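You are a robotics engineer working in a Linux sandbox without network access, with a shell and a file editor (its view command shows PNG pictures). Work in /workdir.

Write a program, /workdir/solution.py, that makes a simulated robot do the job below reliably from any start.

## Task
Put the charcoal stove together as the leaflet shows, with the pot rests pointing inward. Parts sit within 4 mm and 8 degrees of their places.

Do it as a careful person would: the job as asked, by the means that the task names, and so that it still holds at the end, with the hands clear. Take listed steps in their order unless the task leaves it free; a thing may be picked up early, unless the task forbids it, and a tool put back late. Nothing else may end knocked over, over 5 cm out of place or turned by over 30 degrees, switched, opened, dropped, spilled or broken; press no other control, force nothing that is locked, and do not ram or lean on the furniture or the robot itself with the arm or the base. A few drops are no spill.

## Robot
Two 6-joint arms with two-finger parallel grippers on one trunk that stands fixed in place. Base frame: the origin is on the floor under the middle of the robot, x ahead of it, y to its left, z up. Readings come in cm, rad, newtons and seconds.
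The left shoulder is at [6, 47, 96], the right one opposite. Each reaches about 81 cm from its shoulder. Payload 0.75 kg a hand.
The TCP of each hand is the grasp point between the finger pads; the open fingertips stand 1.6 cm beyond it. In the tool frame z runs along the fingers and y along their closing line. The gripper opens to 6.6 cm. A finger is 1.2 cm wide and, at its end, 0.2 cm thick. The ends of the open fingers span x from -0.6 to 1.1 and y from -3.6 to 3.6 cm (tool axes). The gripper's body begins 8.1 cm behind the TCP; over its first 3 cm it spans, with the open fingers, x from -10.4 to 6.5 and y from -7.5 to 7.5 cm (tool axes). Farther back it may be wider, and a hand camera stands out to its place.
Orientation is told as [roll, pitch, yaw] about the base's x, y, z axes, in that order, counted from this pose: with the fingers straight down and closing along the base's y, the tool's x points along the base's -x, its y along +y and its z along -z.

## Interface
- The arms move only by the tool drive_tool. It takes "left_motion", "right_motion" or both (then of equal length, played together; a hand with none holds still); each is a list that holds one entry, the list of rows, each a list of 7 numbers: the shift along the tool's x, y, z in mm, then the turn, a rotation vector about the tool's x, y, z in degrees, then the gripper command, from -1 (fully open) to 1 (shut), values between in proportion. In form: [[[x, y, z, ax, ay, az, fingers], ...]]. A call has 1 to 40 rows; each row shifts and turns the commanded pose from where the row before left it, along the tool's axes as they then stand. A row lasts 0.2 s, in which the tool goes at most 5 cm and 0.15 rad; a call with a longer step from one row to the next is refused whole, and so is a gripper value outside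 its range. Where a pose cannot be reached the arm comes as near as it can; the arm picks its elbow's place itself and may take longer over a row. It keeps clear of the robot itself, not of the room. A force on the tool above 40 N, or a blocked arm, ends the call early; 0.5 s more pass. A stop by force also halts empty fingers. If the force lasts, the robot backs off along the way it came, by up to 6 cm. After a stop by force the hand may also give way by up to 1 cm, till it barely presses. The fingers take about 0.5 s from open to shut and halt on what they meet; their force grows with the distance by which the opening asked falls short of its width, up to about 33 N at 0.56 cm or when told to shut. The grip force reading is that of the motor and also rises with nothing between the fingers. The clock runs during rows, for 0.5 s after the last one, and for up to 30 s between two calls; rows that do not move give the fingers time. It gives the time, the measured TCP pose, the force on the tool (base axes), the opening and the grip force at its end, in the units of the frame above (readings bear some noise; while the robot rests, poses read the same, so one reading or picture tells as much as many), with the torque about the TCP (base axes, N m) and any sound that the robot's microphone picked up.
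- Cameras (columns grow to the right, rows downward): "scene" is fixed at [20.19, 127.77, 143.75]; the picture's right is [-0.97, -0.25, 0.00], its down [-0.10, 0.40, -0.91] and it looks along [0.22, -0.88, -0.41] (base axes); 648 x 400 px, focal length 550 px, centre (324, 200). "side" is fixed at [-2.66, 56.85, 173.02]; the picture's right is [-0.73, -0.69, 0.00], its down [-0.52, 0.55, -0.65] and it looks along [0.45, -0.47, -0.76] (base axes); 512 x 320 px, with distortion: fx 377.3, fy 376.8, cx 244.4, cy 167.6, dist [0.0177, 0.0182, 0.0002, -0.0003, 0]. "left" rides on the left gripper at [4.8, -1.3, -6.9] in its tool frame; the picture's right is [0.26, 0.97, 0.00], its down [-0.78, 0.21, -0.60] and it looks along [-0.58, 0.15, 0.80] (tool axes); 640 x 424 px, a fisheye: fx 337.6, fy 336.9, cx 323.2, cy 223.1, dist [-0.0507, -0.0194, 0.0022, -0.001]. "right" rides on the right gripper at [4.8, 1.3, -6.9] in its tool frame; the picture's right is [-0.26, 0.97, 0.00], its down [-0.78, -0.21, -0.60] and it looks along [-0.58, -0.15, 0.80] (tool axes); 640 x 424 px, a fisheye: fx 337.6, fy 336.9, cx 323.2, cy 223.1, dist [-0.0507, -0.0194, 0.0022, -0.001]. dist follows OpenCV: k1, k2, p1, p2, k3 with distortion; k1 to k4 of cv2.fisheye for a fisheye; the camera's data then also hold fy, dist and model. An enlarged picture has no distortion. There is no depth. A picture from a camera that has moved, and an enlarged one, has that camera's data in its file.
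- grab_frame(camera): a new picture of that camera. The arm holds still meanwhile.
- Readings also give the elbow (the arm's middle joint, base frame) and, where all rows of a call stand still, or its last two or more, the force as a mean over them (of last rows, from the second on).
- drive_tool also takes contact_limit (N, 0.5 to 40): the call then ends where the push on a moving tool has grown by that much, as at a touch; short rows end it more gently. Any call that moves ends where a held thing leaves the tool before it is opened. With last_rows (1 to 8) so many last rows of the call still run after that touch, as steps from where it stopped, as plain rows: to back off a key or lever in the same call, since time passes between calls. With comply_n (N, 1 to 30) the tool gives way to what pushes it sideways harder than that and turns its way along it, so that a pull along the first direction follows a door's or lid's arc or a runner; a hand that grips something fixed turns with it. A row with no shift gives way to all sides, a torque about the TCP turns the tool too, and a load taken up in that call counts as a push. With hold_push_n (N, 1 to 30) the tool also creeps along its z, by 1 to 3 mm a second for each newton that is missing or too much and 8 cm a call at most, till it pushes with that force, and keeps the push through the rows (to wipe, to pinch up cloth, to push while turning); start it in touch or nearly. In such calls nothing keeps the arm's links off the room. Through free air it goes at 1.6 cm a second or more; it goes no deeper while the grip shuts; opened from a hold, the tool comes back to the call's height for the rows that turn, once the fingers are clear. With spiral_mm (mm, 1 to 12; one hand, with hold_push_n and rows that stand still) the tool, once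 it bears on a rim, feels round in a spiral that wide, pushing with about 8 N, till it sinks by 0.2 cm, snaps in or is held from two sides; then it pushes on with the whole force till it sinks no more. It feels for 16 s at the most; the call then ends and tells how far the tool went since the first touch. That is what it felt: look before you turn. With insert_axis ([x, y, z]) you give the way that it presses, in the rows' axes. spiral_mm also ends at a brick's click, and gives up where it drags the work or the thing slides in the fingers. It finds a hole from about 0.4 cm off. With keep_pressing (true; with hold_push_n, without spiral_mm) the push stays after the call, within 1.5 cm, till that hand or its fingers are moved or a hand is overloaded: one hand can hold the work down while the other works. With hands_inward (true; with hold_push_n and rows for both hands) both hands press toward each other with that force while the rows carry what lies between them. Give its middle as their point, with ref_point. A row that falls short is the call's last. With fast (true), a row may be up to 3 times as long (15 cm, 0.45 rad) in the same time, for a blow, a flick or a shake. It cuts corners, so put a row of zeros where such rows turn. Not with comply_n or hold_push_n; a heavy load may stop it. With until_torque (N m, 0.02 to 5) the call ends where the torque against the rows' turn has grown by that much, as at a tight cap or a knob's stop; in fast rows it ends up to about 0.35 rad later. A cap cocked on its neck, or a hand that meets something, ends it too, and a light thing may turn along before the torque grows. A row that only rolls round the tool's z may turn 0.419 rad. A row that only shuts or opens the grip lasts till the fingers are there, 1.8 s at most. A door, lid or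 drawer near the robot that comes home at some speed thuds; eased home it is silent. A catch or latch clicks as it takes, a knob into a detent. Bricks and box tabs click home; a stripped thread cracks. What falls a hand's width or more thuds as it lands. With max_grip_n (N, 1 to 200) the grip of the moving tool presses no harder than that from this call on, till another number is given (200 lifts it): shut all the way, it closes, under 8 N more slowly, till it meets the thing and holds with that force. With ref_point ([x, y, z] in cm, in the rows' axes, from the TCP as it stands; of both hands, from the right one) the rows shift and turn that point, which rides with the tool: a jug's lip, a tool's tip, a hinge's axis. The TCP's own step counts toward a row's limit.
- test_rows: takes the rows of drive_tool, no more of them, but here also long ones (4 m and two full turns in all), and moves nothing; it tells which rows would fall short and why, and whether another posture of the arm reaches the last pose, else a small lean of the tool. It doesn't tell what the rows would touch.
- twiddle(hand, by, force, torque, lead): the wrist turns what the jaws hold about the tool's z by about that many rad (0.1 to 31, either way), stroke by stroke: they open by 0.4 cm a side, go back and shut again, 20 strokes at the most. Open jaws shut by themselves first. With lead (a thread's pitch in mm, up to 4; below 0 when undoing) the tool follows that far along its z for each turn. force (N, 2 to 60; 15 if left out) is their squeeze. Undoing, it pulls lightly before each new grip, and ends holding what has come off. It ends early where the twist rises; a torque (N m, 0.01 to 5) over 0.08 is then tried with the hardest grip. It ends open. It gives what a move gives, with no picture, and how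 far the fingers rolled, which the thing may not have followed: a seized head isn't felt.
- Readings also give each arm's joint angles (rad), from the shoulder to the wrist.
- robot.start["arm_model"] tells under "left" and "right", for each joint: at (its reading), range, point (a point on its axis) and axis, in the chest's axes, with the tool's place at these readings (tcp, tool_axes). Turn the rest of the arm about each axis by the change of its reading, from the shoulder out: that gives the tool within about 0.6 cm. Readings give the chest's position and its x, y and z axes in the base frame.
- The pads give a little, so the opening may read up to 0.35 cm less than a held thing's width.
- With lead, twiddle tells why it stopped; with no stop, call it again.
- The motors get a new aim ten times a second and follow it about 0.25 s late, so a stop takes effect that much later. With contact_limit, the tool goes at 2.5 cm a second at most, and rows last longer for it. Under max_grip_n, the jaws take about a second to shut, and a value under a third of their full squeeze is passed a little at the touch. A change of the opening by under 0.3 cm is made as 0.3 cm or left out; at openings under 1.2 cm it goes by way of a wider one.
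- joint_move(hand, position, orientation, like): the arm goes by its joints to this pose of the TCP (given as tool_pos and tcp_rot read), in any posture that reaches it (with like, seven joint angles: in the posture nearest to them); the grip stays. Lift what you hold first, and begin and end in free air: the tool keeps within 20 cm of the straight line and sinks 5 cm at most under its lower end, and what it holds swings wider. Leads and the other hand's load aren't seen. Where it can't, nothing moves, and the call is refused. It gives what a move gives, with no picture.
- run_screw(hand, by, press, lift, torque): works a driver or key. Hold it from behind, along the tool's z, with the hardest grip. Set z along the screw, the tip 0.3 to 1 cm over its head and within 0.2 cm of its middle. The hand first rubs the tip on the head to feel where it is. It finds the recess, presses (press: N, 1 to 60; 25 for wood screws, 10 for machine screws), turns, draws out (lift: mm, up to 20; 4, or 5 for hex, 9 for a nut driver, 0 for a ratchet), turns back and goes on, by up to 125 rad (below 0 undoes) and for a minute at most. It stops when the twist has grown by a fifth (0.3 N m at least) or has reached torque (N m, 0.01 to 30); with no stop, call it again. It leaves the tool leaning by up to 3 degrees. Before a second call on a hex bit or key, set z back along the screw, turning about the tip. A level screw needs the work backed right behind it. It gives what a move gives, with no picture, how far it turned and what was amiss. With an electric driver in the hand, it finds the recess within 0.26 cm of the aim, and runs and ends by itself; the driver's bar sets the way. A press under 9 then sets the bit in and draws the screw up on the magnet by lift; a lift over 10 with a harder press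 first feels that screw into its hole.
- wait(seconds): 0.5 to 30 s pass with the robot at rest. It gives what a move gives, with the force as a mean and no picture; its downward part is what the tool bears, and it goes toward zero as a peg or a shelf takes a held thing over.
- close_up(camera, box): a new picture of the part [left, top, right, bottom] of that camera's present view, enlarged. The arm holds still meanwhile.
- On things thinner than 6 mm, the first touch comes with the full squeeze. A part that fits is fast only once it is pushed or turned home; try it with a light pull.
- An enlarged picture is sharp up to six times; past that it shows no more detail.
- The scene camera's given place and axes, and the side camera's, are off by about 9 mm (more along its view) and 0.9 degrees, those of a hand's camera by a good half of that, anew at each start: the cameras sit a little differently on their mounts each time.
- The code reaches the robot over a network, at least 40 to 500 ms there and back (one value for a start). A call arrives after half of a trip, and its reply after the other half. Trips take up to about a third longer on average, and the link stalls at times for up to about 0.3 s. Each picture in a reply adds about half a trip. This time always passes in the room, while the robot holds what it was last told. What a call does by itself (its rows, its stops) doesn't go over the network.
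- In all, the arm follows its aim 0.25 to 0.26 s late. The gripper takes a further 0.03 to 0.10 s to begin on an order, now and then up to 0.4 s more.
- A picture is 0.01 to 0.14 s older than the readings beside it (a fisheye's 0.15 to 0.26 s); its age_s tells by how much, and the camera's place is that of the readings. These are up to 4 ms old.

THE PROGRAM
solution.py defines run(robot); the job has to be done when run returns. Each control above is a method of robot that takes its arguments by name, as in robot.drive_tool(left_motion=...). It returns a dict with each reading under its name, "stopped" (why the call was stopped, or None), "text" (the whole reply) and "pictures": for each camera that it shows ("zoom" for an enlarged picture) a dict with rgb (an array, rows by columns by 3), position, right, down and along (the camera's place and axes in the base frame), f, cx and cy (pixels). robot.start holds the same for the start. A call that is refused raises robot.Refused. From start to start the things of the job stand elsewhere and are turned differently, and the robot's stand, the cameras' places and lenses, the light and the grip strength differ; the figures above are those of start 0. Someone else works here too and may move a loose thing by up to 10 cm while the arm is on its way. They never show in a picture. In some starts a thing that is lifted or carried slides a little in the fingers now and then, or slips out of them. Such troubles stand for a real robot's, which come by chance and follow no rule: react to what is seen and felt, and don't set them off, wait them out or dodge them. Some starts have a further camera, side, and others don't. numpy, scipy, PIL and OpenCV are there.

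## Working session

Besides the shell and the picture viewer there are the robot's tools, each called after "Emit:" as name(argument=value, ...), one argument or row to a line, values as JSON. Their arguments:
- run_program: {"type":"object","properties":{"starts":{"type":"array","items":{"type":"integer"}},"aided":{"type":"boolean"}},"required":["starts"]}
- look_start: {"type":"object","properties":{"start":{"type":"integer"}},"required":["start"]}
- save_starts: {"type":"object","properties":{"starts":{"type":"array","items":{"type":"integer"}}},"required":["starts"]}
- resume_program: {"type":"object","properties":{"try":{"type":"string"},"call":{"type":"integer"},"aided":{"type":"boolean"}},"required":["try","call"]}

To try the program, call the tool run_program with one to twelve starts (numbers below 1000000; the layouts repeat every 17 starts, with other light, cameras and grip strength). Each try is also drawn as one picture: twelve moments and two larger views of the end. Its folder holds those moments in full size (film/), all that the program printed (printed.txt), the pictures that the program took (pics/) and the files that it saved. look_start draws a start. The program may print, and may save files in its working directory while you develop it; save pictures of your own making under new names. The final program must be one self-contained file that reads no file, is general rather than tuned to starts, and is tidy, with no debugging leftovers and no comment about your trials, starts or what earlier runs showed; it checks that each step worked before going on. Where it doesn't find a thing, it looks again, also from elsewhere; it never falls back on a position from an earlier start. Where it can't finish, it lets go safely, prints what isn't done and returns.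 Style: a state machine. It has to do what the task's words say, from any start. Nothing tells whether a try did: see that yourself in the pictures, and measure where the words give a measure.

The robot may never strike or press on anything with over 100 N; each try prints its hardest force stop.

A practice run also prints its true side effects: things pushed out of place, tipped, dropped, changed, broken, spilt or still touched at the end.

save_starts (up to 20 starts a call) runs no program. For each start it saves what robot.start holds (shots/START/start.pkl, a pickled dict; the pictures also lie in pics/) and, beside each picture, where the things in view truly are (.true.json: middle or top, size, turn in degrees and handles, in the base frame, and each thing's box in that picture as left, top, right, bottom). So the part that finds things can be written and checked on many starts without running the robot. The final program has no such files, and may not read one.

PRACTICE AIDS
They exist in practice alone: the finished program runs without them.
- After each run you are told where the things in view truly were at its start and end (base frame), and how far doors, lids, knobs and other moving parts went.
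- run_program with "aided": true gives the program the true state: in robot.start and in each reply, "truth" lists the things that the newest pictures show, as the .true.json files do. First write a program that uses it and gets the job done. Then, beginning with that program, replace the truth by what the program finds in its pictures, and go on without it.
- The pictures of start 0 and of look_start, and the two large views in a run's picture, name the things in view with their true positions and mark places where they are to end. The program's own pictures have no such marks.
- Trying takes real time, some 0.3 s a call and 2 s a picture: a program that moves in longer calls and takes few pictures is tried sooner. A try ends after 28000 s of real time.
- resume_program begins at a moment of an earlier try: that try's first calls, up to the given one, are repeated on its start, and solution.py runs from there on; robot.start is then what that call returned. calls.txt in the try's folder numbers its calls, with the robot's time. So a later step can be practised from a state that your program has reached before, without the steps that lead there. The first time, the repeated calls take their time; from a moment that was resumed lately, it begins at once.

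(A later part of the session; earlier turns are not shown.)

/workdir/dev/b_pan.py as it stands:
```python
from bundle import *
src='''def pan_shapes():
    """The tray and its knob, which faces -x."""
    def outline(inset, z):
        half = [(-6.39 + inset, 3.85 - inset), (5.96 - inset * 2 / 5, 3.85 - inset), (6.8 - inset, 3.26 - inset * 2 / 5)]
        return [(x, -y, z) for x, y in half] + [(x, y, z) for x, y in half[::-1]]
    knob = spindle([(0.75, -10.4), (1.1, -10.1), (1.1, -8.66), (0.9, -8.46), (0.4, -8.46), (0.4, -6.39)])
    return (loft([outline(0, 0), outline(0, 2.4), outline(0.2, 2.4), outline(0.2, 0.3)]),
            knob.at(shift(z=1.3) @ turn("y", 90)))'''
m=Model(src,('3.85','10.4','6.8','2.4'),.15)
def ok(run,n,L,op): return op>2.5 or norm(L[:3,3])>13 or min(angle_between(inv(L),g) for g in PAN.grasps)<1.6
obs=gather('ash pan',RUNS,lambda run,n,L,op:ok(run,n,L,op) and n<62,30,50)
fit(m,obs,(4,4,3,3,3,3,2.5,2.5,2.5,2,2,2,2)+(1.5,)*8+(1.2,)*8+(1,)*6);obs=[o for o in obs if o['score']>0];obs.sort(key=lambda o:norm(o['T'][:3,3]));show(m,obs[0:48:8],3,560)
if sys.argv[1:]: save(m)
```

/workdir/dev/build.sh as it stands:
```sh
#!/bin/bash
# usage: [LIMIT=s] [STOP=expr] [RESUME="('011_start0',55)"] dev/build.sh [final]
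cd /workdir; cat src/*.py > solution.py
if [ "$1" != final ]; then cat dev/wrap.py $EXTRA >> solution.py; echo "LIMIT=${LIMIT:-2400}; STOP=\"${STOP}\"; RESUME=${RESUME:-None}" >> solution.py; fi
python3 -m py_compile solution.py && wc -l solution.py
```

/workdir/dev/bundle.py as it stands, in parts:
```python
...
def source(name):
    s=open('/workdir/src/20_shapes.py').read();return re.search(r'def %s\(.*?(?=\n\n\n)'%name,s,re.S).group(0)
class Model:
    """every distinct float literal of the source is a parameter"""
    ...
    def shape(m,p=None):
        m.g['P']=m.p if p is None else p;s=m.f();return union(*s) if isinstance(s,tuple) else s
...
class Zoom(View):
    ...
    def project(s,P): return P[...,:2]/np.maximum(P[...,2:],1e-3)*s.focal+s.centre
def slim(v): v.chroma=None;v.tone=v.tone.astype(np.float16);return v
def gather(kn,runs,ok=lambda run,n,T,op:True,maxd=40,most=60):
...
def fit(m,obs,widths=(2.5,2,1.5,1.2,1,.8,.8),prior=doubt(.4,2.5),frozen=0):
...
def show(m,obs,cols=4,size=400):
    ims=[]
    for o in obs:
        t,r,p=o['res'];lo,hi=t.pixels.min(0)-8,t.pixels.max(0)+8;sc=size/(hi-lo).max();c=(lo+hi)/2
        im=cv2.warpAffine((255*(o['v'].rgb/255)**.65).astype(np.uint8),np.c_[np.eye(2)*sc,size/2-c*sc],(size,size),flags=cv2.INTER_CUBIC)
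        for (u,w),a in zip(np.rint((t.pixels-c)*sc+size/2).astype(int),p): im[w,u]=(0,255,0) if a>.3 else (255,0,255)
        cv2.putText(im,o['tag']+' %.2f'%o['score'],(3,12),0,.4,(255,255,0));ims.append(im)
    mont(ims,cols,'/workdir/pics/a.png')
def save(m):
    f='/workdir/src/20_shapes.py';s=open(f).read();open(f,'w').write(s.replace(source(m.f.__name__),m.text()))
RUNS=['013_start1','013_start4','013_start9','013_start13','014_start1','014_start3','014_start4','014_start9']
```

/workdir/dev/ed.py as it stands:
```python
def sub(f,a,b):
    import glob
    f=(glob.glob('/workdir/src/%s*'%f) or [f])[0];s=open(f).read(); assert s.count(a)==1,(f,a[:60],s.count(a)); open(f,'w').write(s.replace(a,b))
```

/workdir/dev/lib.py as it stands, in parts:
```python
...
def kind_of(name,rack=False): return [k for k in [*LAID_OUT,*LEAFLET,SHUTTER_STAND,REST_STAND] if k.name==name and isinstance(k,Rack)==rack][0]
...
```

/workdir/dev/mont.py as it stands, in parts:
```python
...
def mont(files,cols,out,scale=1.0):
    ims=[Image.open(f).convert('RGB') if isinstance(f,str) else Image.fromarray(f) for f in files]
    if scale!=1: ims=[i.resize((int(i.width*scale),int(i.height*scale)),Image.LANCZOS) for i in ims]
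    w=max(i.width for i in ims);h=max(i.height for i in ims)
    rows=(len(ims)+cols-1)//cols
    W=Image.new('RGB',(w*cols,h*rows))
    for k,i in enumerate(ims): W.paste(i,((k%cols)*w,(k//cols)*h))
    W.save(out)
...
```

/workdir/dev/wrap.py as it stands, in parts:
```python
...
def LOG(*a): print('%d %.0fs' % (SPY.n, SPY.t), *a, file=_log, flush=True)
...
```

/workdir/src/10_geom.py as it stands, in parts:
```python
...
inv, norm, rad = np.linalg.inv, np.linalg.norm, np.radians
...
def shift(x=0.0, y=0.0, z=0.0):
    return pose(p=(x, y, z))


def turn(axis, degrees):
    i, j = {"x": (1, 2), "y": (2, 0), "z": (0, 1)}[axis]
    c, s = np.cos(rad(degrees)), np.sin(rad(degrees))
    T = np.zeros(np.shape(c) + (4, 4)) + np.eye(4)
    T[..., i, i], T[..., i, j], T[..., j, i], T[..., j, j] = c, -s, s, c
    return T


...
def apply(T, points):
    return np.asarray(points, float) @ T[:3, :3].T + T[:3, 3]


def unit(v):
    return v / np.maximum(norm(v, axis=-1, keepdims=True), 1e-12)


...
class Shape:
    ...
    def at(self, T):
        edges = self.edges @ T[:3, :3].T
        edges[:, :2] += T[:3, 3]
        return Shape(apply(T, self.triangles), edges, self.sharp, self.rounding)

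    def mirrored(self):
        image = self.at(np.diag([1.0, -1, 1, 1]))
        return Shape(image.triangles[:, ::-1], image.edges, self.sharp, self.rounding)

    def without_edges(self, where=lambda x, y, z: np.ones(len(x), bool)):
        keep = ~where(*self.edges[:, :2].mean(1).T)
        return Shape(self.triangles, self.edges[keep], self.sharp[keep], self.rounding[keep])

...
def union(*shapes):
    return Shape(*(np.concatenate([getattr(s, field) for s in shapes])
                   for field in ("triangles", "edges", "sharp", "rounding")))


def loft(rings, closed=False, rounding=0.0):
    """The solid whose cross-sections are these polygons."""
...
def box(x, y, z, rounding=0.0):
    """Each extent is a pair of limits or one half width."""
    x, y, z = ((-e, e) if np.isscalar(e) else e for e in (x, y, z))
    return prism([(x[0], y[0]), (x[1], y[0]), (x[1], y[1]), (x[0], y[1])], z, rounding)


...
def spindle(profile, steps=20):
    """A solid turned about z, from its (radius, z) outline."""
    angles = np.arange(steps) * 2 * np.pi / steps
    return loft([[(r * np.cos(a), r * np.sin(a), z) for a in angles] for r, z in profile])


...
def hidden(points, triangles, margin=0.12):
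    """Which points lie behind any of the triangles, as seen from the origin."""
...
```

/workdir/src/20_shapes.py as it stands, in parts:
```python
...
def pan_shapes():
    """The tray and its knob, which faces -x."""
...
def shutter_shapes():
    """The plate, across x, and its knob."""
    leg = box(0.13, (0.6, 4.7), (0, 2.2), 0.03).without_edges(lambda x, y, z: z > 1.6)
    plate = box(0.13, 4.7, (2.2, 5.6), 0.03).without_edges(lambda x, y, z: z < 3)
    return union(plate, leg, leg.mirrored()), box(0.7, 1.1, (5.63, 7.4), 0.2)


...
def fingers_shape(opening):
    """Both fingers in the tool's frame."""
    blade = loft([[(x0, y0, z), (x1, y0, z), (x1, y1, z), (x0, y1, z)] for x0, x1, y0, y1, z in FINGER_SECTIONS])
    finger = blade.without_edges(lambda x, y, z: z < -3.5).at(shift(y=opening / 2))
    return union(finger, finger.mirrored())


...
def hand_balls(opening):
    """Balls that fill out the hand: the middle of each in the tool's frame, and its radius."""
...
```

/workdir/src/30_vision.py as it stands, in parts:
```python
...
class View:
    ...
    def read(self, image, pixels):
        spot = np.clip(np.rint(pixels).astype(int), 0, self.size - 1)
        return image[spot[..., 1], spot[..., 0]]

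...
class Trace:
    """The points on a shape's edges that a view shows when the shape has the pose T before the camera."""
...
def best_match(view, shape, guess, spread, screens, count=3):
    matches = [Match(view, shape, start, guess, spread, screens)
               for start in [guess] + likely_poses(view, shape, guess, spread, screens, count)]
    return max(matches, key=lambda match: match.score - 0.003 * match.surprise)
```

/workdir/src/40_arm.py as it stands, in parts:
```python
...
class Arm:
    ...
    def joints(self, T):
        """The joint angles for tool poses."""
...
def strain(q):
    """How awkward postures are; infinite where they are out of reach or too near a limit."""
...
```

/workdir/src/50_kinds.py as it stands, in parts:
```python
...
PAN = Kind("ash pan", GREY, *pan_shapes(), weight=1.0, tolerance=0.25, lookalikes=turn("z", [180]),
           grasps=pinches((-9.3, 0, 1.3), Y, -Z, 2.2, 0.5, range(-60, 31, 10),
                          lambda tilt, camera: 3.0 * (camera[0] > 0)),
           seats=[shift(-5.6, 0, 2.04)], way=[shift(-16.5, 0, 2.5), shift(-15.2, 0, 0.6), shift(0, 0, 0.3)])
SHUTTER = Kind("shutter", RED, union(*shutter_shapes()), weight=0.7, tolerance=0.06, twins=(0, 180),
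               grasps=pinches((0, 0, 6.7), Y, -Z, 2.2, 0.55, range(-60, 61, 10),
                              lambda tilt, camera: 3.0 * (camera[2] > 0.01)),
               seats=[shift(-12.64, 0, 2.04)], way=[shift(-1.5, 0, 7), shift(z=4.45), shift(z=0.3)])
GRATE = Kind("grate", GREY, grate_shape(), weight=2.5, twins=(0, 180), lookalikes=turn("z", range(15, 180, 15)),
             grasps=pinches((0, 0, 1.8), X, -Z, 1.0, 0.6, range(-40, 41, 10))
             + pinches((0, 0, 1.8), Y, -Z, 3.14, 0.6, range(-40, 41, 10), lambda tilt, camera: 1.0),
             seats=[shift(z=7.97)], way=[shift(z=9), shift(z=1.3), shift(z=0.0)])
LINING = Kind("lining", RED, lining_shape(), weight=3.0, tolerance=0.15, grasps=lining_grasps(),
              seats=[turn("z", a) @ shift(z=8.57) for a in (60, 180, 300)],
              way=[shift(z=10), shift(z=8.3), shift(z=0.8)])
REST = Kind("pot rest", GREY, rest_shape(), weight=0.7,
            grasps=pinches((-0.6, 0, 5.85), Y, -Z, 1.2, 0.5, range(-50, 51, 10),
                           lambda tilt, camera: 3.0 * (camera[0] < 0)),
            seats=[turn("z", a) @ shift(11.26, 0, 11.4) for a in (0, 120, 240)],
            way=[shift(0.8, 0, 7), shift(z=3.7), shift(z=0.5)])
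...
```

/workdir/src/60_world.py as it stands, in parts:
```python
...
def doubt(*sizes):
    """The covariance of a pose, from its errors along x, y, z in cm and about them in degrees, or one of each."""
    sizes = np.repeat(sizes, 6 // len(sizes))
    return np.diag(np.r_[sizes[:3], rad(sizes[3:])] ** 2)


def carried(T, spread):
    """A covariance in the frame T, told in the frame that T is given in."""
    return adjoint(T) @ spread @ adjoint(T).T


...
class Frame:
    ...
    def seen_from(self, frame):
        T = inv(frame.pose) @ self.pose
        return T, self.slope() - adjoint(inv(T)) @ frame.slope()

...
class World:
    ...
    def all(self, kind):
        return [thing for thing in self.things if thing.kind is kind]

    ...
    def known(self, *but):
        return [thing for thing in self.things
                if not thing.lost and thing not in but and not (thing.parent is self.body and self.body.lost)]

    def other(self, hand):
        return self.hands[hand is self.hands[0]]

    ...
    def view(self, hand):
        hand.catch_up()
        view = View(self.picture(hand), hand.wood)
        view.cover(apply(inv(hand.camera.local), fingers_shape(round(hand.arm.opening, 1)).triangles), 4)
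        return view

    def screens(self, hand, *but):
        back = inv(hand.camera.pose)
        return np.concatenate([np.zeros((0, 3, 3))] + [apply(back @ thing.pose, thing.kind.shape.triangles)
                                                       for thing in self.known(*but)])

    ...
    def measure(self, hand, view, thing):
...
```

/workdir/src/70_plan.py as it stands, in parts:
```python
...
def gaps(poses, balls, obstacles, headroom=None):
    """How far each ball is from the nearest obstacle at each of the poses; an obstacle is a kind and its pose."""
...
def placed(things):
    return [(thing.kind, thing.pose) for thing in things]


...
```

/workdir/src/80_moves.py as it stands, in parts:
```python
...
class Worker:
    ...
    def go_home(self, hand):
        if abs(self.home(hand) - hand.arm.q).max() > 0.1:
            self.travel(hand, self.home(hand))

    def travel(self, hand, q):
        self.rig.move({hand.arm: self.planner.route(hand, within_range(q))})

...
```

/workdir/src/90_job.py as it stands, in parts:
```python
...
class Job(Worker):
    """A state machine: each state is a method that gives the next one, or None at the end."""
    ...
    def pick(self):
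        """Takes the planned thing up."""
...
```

View /workdir/pics/a.png

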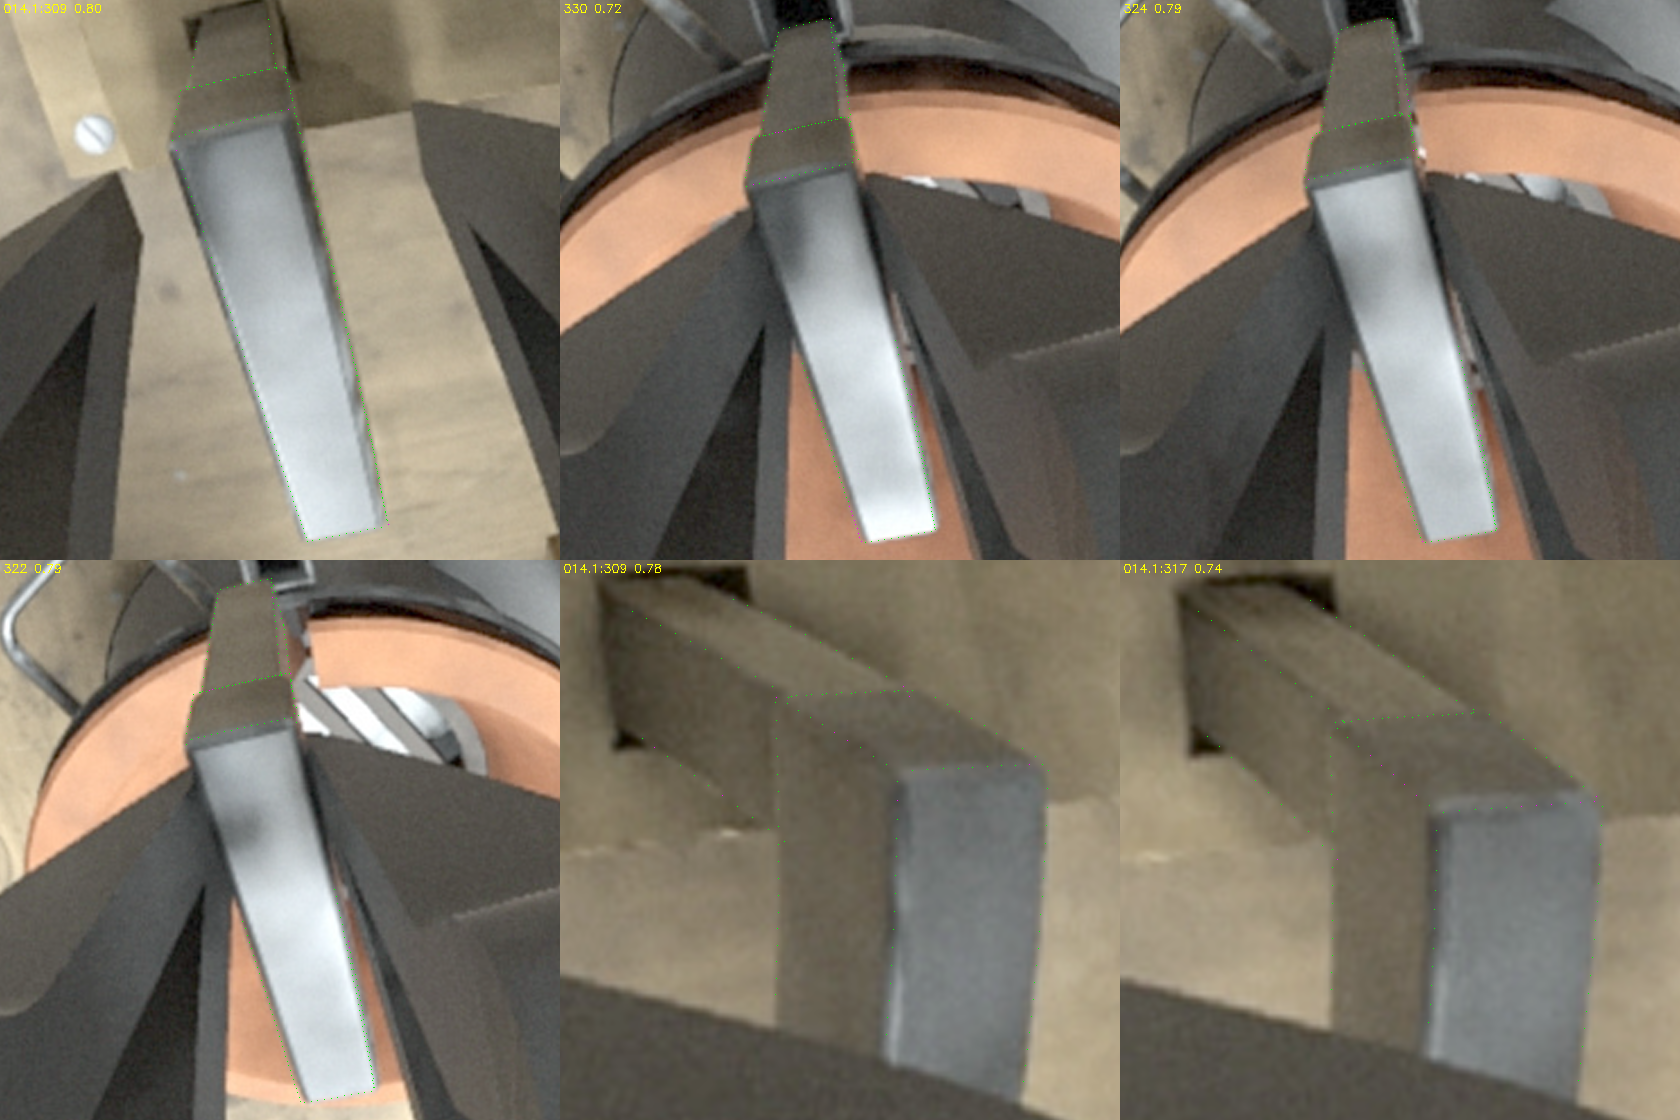

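```bash
cd /workdir; grep -h "fingers.* 0.0, " runs/014_start[149]/log.txt | cut -d'[' -f2 | tr '\n' ' '; cd dev; python3 - <<'E'
from ed import sub
sub('b_pan.py','[(0.75, -10.4), (1.1, -10.1), (1.1, -8.66), (0.9, -8.46), (0.4, -8.46), (0.4, -6.39)]','[(0.9, -10.4), (1.2, -10.05), (1.2, -8.0), (0.45, -8.0), (0.45, -6.0)]')
sub('b_pan.py','(-6.39 + inset','(-6.0 + inset')
sub('b_pan.py','outline(0, 2.4), outline(0.2, 2.4), outline(0.2, 0.3)','outline(0, 2.3), outline(0.15, 2.3), outline(0.15, 0.2)')
sub('b_pan.py','z=1.3','z=1.21');sub('b_pan.py',"'2.4')","'1.2')")
sub('b_pan.py','(4,4,3,3,3,3,2.5,2.5,2.5,2,2,2,2)+(1.5,)*8+(1.2,)*8+(1,)*6)','(5,5,4,4,4,3,3,3,2.5,2.5,2,2,2)+(1.5,)*5+(1.1,)*8+(.9,)*16,frozen=13)')
E
timeout 500 python3 b_pan.py; cp ../pics/a.png ../pics/b.png
cat > b_shut.py <<'E'
from bundle import *
src='''def shutter_shapes():
    """The plate, across x, and its knob."""
    leg = box(0.13, (0.6, 4.7), (0, 2.2), 0.03).without_edges(lambda x, y, z: z > 2)
    plate = box(0.13, 4.7, (2.2, 5.6), 0.03).without_edges(lambda x, y, z: z < 3)
    return union(plate, leg, leg.mirrored()), box(0.7, 1.1, (5.63, 7.4), 0.2)'''
m=Model(src,('7.4','4.7','0.03'),.15)
obs=gather('shutter',RUNS,lambda run,n,L,op:n<140,28,60)
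fit(m,obs,(3,3,2.5,2.5,2.5,2,2,2,2)+(1.5,)*8+(1.1,)*12);obs=[o for o in obs if o['score']>0];obs.sort(key=lambda o:norm(o['T'][:3,3]));show(m,obs[0:48:8],3,560)
E
timeout 500 python3 b_shut.py
```

```text
('r', 0.0, 2.11, 33.0)] ('r', 0.0, 2.11, 32.8)] ('r', 0.0, 0.58, 32.7), ('l', 0.0, 0.58, 32.7)] ('l', 0.0, 0.96, 32.9)] ('l', 0.0, 1.63, 33.1)] ('l', 0.0, 1.63, 33.3)] ('l', 0.0, 1.66, 32.9)] ('r', 0.0, 1.13, 33.5)] ('r', 0.0, 2.1, 30.1)] ('r', 0.0, 2.13, 30.4)] ('r', 0.0, 0.57, 29.7), ('l', 0.0, 0.57, 30.2)] ('r', 0.0, 2.12, 25.6)] w 5 score 0.788; w 3 score 0.817; w 2 score 0.770; w 1.5 score 0.746; w 1.1 score 0.701; w 1.1 score 0.740; w 0.9 score 0.714; w 0.9 score 0.715; w 0.9 score 0.715; w 0.9 score 0.715; 
6.0>5.91(0) 5.96>6.08(2) 3.26>3.26(0) 0.9>0.91(0) 10.05>10.03(0) 8.0>7.97(0) 0.45>0.44(0) 2.3>2.36(0) 0.15>0.02(0) 0.2>0.15(0) 1.21>1.17(0)
w 3 score 0.852; w 2 score 0.817; w 1.5 score 0.819; w 1.5 score 0.821; w 1.1 score 0.793; w 1.1 score 0.794; w 1.1 score 0.794; 
0.13>0.14(0) 0.6>0.62(0) 2.2>2.20(15) 5.6>5.60(1) 0.7>0.59(1) 1.1>1.09(0) 5.63>5.58(2) 0.2>0.05(4)
```

View /workdir/pics/a.png

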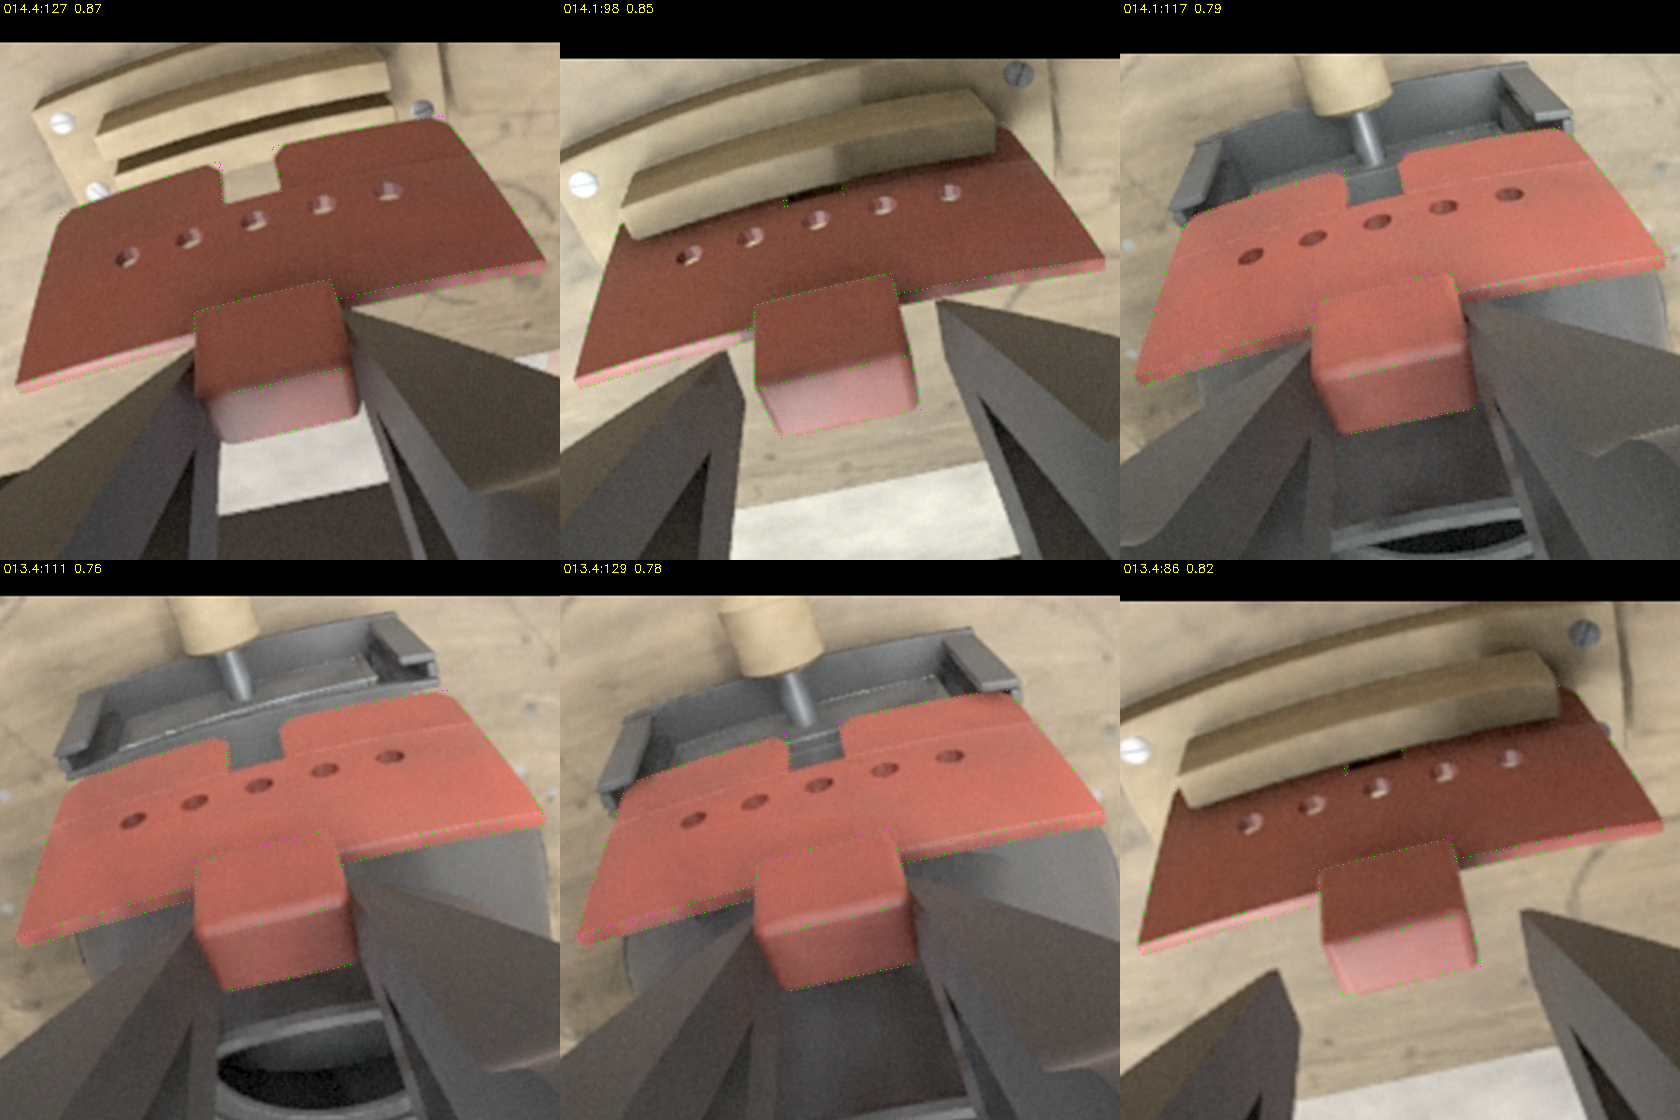

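```bash
cd /workdir; cat > dev/x_close.py <<'E'
def choose(J):
    W = J.world; out = open('close.pkl', 'wb')
    def shots(x, p, r, d, count):
        point = apply(x.pose, p); C = []
        for h in W.hands:
            eye = h.camera.local[:3, 3]
            T = np.array([shift(*point) @ turn('z', az) @ turn('y', 180 - tilt) @ turn('z', roll) @ shift(*-eye - d * unit(np.array([-.36, -.07 * h.arm.sign, 1])))
                          for tilt in (0, 20, 40, 55, 70) for az in range(0, 360, 20) for roll in range(0, 360, 30)])
            q = h.joints(T); ok = (gaps(T, hand_balls(6.6), placed(W.known()), W.headroom).min(1) > 3.5) & (strain(q) < 1)
            C += [(h, a, unit(apply(t, eye) - point)) for a, t in zip(q[ok], T[ok]) if not hidden(apply(inv(t @ h.camera.local), point[None]), apply(inv(t @ h.camera.local) @ h.camera.pose, W.screens(h, x))).any()]
        if not C: return
        D = np.array([c[2] for c in C]); dist = norm(D - D.mean(0), axis=1); pick = []
        for _ in range(count): j = dist.argmax(); pick.append(C[j]); dist = np.minimum(dist if len(pick) > 1 else 9, norm(D - D[j], axis=1))
        for h, q, e in sorted(pick, key=lambda c: c[0].name):
            try: J.go_home(W.other(h)); J.travel(h, q)
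            except Trouble as t: LOG('trouble', t); continue
            v = W.view(h); W.measure(h, v, x); P = apply(inv(h.camera.pose) @ x.pose, p); c = v.project(P); s = max(53, r * 337 / norm(P)) * np.ones(2)
            c = np.clip(c, s + 1, v.size - s - 1)
            pic = SPY.close_up(camera=h.name, box=np.r_[c - s, c + s].round().astype(int).tolist())['pictures']['zoom']
            pickle.dump((SPY.n, x.kind.name, pic, v.pose, [(y.kind.name, y is x, y.seen_from(h.camera)[0]) for y in W.known()]), out); out.flush(); LOG('SHOT', x.kind.name, e)
    shots(W.all(PAN)[0], PAN.middle, 9.5, 22, 6)
    shots(W.all(SHUTTER)[0], SHUTTER.middle, 7, 19, 6)
    shots(W.all(REST)[2], REST.middle, 5, 19, 6)
    shots(W.body, (-12.3, 0, 4.5), 7, 20, 7)
    shots(W.body, (0, 0, 10), 14, 28, 7)
    shots(W.all(GRATE)[0], GRATE.middle, 6.5, 20, 4)
    shots(W.all(LINING)[0], LINING.middle, 9.5, 22, 6)
Job.choose = choose
E
LIMIT=1500 EXTRA=dev/x_close.py dev/build.sh
```

```text
1916 solution.py
```

Emit:
run_program(
  starts=[4],
  aided=true,
)

```text
start 4: the program ran to its end; ended at 513 s after 177 calls; force stops 0; side effects: none; picture: runs/017_start4/film.png
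truly, at the start (base frame, cm): ash pan middle [38.6, -22.0, 75.2], turned -105.0 degrees; air shutter middle [37.0, -35.0, 78.9], turned -90.0 degrees; cast grate middle [35.0, 22.4, 75.2], turned 177.0 degrees; clay lining middle [60.6, 22.7, 77.8], turned -67.0 degrees; clay lining middle [55.0, 39.2, 77.8], turned 134.0 degrees; clay lining middle [35.0, 39.8, 77.8], turned -20.0 degrees; pot rest middle [53.4, -24.0, 78.5], turned 0.0 degrees; pot rest middle [53.4, -30.0, 78.5], turned 0.0 degrees; pot rest middle [53.4, -36.0, 78.5], turned 0.0 degrees; stove body middle [53.5, 0.0, 81.3], turned -90.0 degrees
truly, at the end (base frame, cm): ash pan middle [38.6, -22.0, 75.2], turned -105.0 degrees; air shutter middle [37.0, -35.0, 78.9], turned -90.0 degrees; cast grate middle [35.0, 22.4, 75.2], turned 177.0 degrees; clay lining middle [60.6, 22.7, 77.8], turned -67.0 degrees; clay lining middle [55.0, 39.2, 77.8], turned 134.0 degrees; clay lining middle [35.0, 39.8, 77.8], turned -20.0 degrees; pot rest middle [53.4, -24.0, 78.5], turned 0.0 degrees; pot rest middle [53.4, -30.0, 78.5], turned 0.0 degrees; pot rest middle [53.4, -36.0, 78.5], turned 0.0 degrees; stove body middle [53.5, 0.0, 81.3], turned -90.0 degrees
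Not fitted: ash pan, shutter, grate, lining, lining, lining, pot rest, pot rest, pot rest
```

```bash
cd /workdir; ls runs | tail -2; grep -E "SHOT|trouble|!!" runs/017_start4/log.txt | cut -c1-60 | cut -d' ' -f1,4- | tr '\n' ';'
```

```text
016_start1
017_start4
35 ash pan [-0.42  0.87  0.26];39 ash pan [ 0.52 -0.68  0.51];42 ash pan [-0.58 -0.19  0.79];45 ash pan [0.39 0.36 0.84];48 ash pan [ 0.11 -0.26  0.96];51 ash pan [-0.29  0.45  0.84];54 shutter [-0.1   0.96  0.26];58 shutter [ 0.09 -0.86  0.5 ];62 shutter [0.85 0.11 0.51];65 shutter [-0.82  0.02  0.57];68 shutter [ 0.04 -0.05  1.  ];72 shutter [0.37 0.58 0.72];76 pot rest [-0.88  0.39  0.26];80 pot rest [ 0.49 -0.33  0.8 ];83 pot rest [-0.33 -0.79  0.51];86 pot rest [-0.09  0.6   0.79];90 pot rest [-0.58 -0.07  0.82];94 pot rest [0.06 0.03 1.  ];98 body [0.17 0.89 0.43];101 body [-0.85  0.11  0.51];104 body [-0.16  0.43  0.89];107 body [-0.47  0.76  0.45];111 body [-0.23 -0.94  0.26];114 body [-0.3  -0.35  0.89];117 body [-0.76 -0.4   0.51];122 body [-0.25  0.96  0.11];125 body [-0.34  0.14  0.93];129 body [0.22 0.7  0.68];132 body [-0.86  0.43  0.27];136 body [ 0.28 -0.92  0.27];140 body [-0.96 -0.28  0.  ];143 body [-0.46 -0.66  0.59];147 grate [-0.47 -0.74  0.48];150 grate [0.61 0.54 0.57];154 grate [-0.53  0.36  0.77];157 grate [ 0.41 -0.43  0.8 ];160 lining [-0.1  -0.96  0.26];164 lining [0.47 0.69 0.55];167 lining [-0.76  0.34  0.55];170 lining [ 0.76 -0.34  0.55];174 lining [-0.11 -0.26  0.96];177 lining [-0.73 -0.46  0.51];
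```

```bash
cd /workdir/dev; cat >> bundle.py <<'E'
def zooms(kn,m,run='017_start4'):
    obs=[]
    with open(f'/workdir/runs/{run}/close.pkl','rb') as f:
        for _ in range(99):
            try: n,k,pic,P,things=pickle.load(f)
            except Exception: break
            if k!=kn: continue
            v=Zoom(pic);C=inv(v.pose)@P;T=[C@t for _,me,t in things if me][0];cam=_R(run)[n-1]['after'][2]
            sc=np.concatenate([apply(C@inv(cam),fingers_shape(6.6).triangles)]+[apply(C@t,kind_of(k).shape.triangles) for k,me,t in things if not me])
            sc=sc[(sc[...,2]>0).all(1)]
            obs.append(dict(tag='z%d'%n,v=slim(v),T=T,T0=T,sc=sc,z=1.6,C=C,n=n))
    return obs
_R=functools.cache(records)
def raw(obs,cols=3): mont([(255*(o['v'].rgb/255)**.6).astype(np.uint8) for o in obs],cols,'/workdir/pics/a.png')
LONG=(5,5,4,4,4,3,3,3,2.5,2.5,2,2,2)+(1.5,)*5+(1.1,)*6+(.9,)*6
E
python3 - <<'E'
from ed import sub
s=open('b_pan.py').read();s=s[:s.index('def ok(')]+'''obs=zooms('ash pan',m);fit(m,obs,LONG,frozen=4);show(m,obs,3,560)
'''
open('b_pan.py','w').write(s)
E
timeout 500 python3 b_pan.py
```

```text
w 5 score 0.807; w 3 score 0.823; w 2 score 0.778; w 1.5 score 0.778; w 1.1 score 0.744; w 0.9 score 0.724; w 0.9 score 0.749; 
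6.0>6.09(0) 5.96>5.84(2) 3.26>3.32(1) 0.9>0.87(2) 10.05>10.10(1) 8.0>8.18(1) 0.45>0.35(0) 2.3>2.13(0) 0.15>0.01(0) 0.2>-0.01(0) 1.21>1.09(1)
```

View /workdir/pics/a.png

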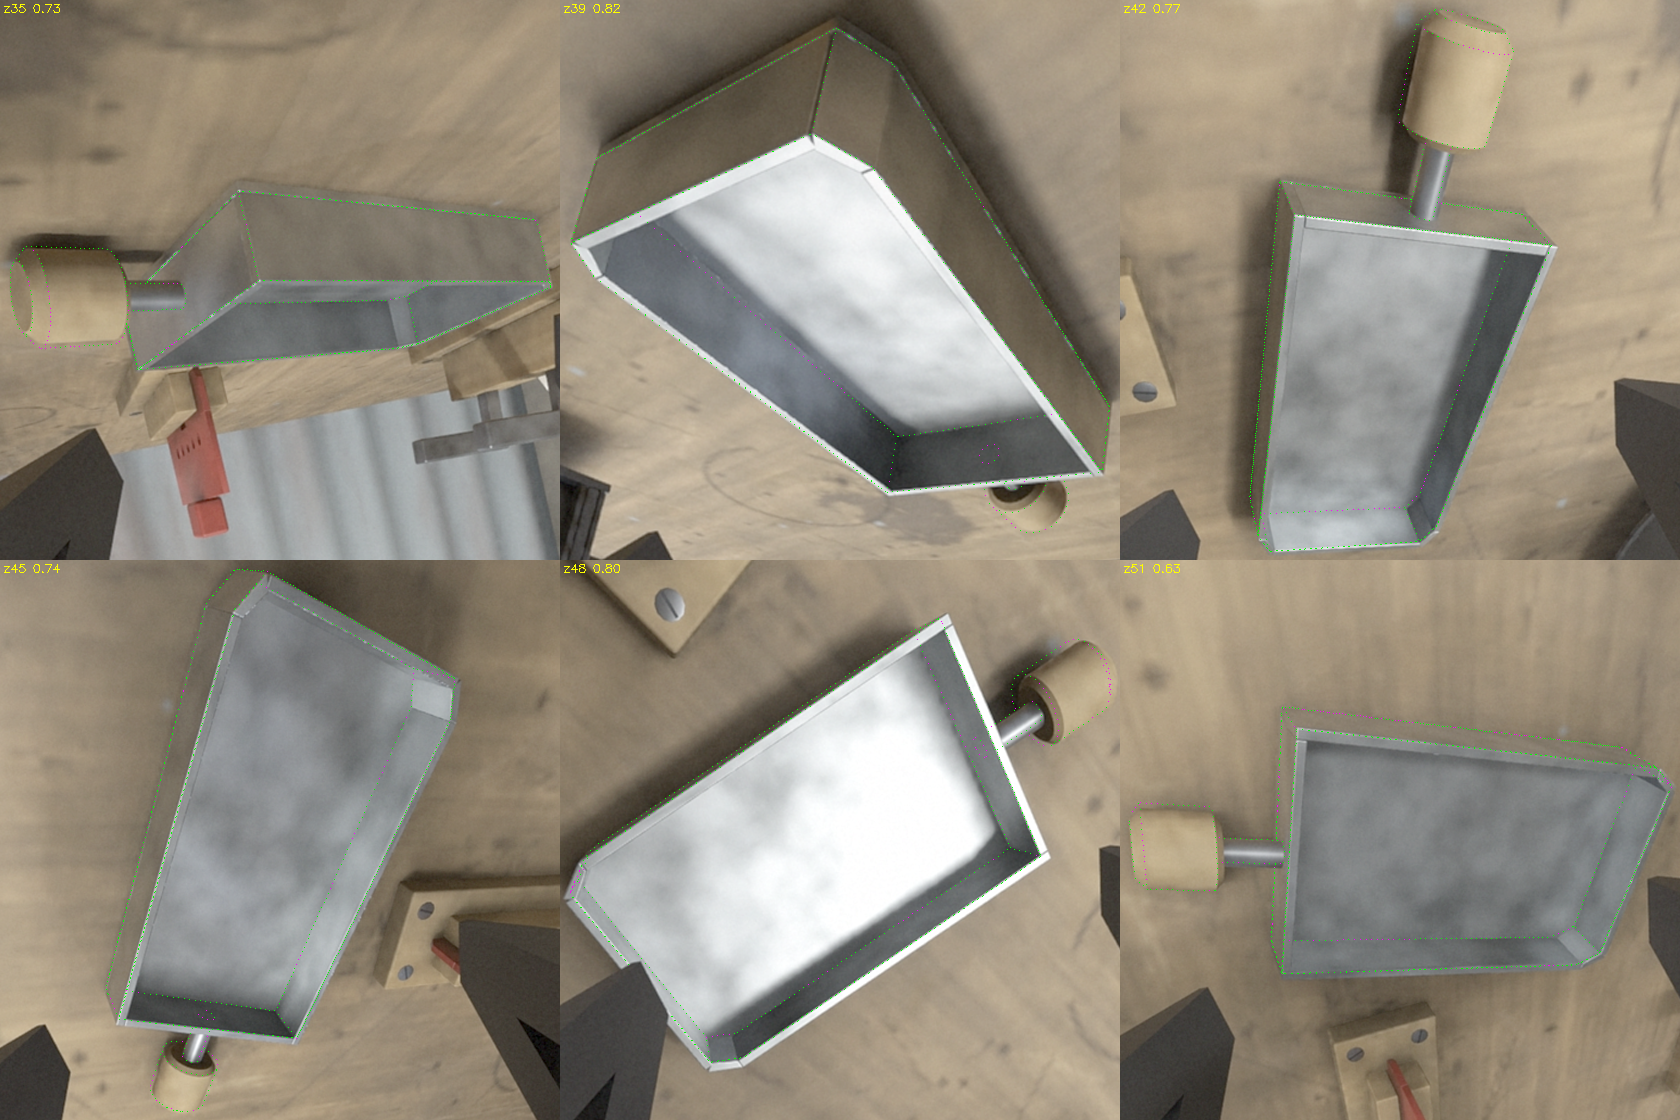

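```bash
cd /workdir/dev; cat > b_pan.py <<'E'
from bundle import *
src='''def pan_shapes():
    """The tray and its knob, which faces -x."""
    def outline(inset, z):
        half = [(-6.3 + inset, 3.85 - inset), (5.96 - 0.4 * inset, 3.85 - inset), (6.8 - inset, 3.26 - 0.4 * inset)]
        return [(x, -y, z) for x, y in half] + [(x, y, z) for x, y in half[::-1]]
    floor = loft([outline(0, 0), outline(0, 0.22)]).without_edges(lambda x, y, z: z > 0)
    walls = loft([outline(0, 0.22), outline(0, 2.4), outline(0.24, 2.4), outline(0.24, 0.25)])
    knob = spindle([(0.85, -10.4), (1.1, -10.1), (1.1, -8.4), (0.86, -8.2), (0.38, -8.2), (0.38, -6.3)])
    return union(floor, walls), knob.at(shift(z=1.3) @ turn("y", 90))'''
m=Model(src,('3.85','10.4','6.8','0.4'),.08)
obs=zooms('ash pan',m)
for o in obs: o['T']=o['T0']=rematch(m,o)
fit(m,obs,(1.5,)*4+(1.1,)*10+(.8,)*16,frozen=2);show(m,obs,3,560)
if sys.argv[1:]: save(m)
E
cat >> bundle.py <<'E'
def rematch(m,o,sd=(.15,1)):
    v=o['v'];v.tone=v.tone.astype(np.float32);S=m.shape();t=Trace(v,S,o['T'],o['sc'],300)
    T=best_match(v,S,o['T'],carried(shift(*t.points.mean(0)),doubt(*sd)),o['sc'],8).pose if len(t.points)>8 else o['T'];v.__dict__.pop('edge_maps',0);v.tone=v.tone.astype(np.float16);return T
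E
timeout 500 python3 b_pan.py
```

```text
w 1.5 score 0.798; w 1.1 score 0.767; w 1.1 score 0.793; w 0.8 score 0.768; w 0.8 score 0.772; w 0.8 score 0.772; w 0.8 score 0.772; 
6.3>6.18(0) 5.96>5.86(2) 3.26>3.27(1) 0.22>0.25(0) 2.4>2.38(0) 0.24>0.27(0) 0.25>0.29(1) 0.85>0.80(1) 1.1>1.10(0) 10.1>10.10(1) 8.4>8.20(1) 0.86>0.89(1) 8.2>8.00(1) 0.38>0.40(0) 1.3>1.27(1)
```

View /workdir/pics/a.png

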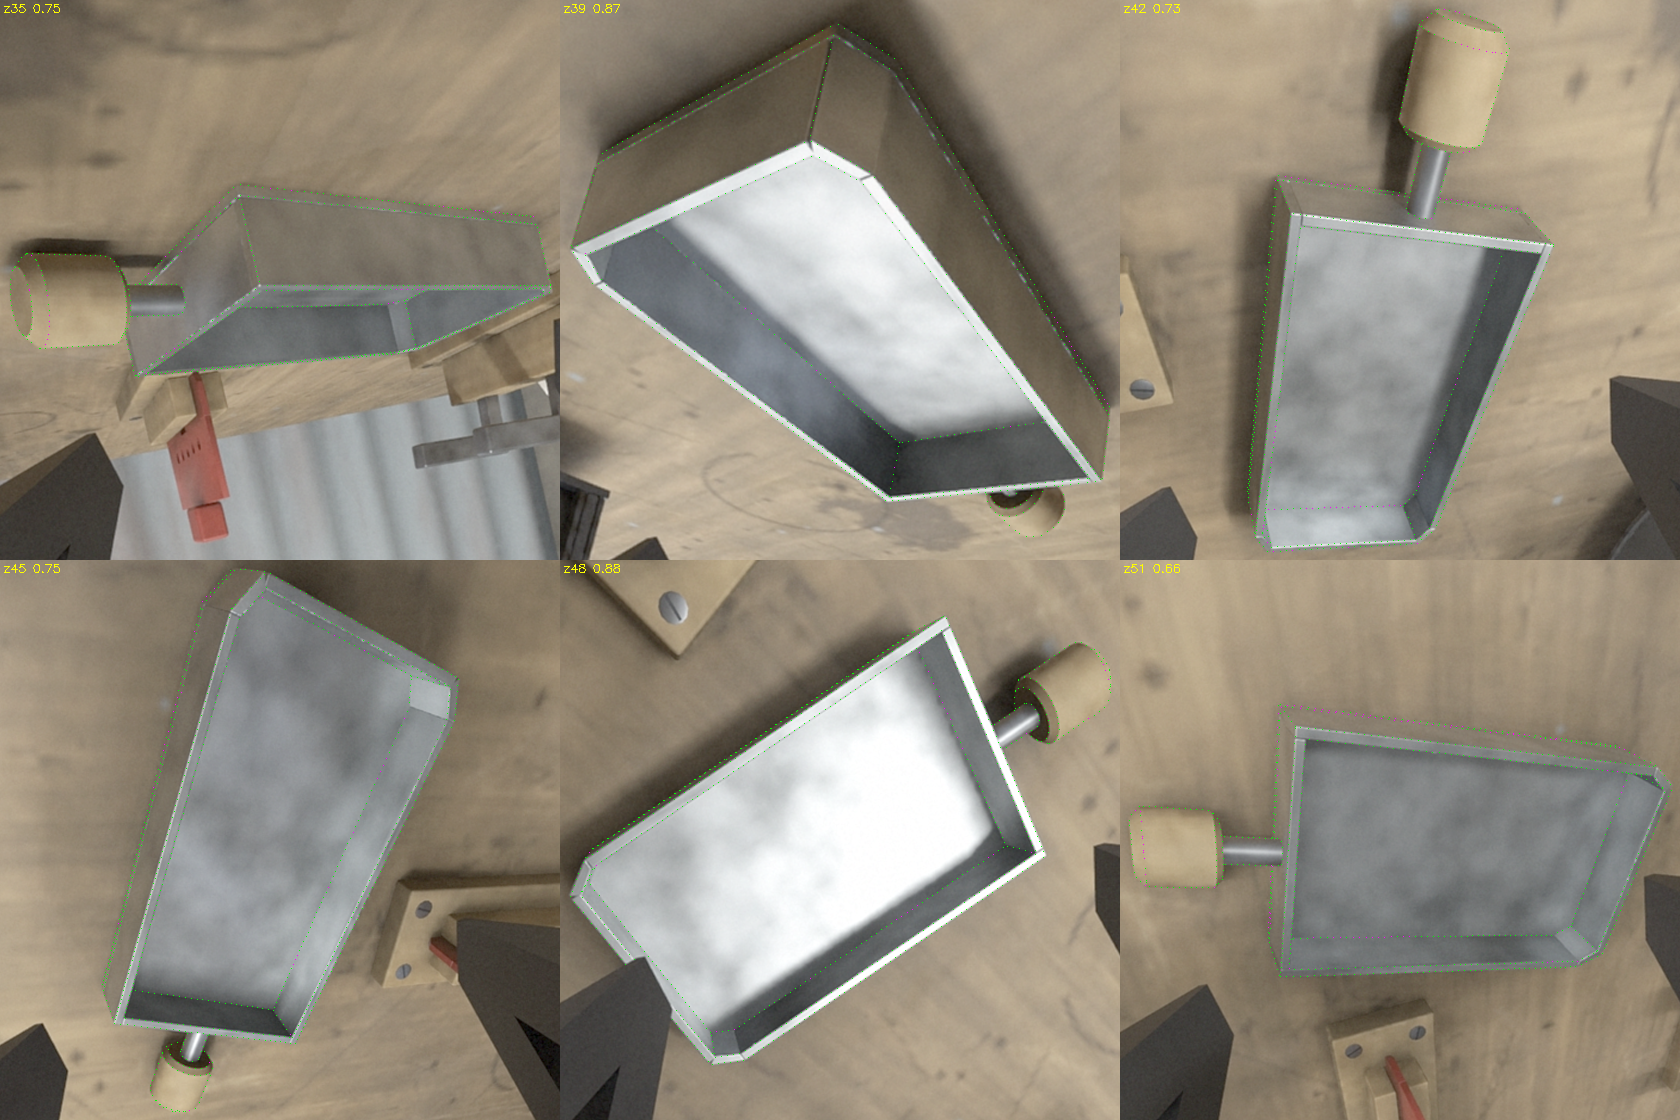

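```bash
cd /workdir/dev; python3 b_pan.py save >/dev/null; cat > b_body.py <<'E'
from bundle import *
m=Model(source('body_shape'),('14.6',),.08)
obs=zooms('body',m)
for o in obs: o['T']=o['T0']=rematch(m,o)
fit(m,obs,(1.1,),frozen=2);show(m,[obs[i] for i in (0,1,2,3,5,12)],3,640)
E
timeout 500 python3 b_body.py | head -1
```

```text
Traceback (most recent call last):
  File "/workdir/dev/b_pan.py", line 15, in <module>
    if sys.argv[1:]: save(m)
                     ~~~~^^^
  File "/workdir/dev/bundle.py", line 63, in save
    f='/workdir/src/20_shapes.py';s=open(f).read();open(f,'w').write(s.replace(source(m.f.__name__),m.text()))
                                                                               ~~~~~~^^^^^^^^^^^^^^
  File "/workdir/dev/bundle.py", line 6, in source
    s=open('/workdir/src/20_shapes.py').read();return re.search(r'def %s\(.*?(?=\n\n\n)'%name,s,re.S).group(0)
                                                      ^^^^^^^^^^^^^^^^^^^^^^^^^^^^^^^^^^^^^^^^^^^^^^^^^^^^^
AttributeError: 'NoneType' object has no attribute 'group'
Traceback (most recent call last):
  File "/workdir/dev/b_body.py", line 1, in <module>
    from bundle import *
  File "/workdir/dev/bundle.py", line 2, in <module>
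    from lib import *
  File "/workdir/dev/lib.py", line 3, in <module>
    for _f in sorted(glob.glob('/workdir/src/*.py')): exec(compile(open(_f).read(),_f,'exec'))
                                                      ~~~~^^^^^^^^^^^^^^^^^^^^^^^^^^^^^^^^^^^^
  File "/workdir/src/50_kinds.py", line 95, in <module>
    BODY = Kind("body", GREY, body_shape(), weight=12.0, grasps=handle_grasps(), lookalikes=turn("z", range(60, 360, 60)))
                              ^^^^^^^^^^
NameError: name 'body_shape' is not defined
```

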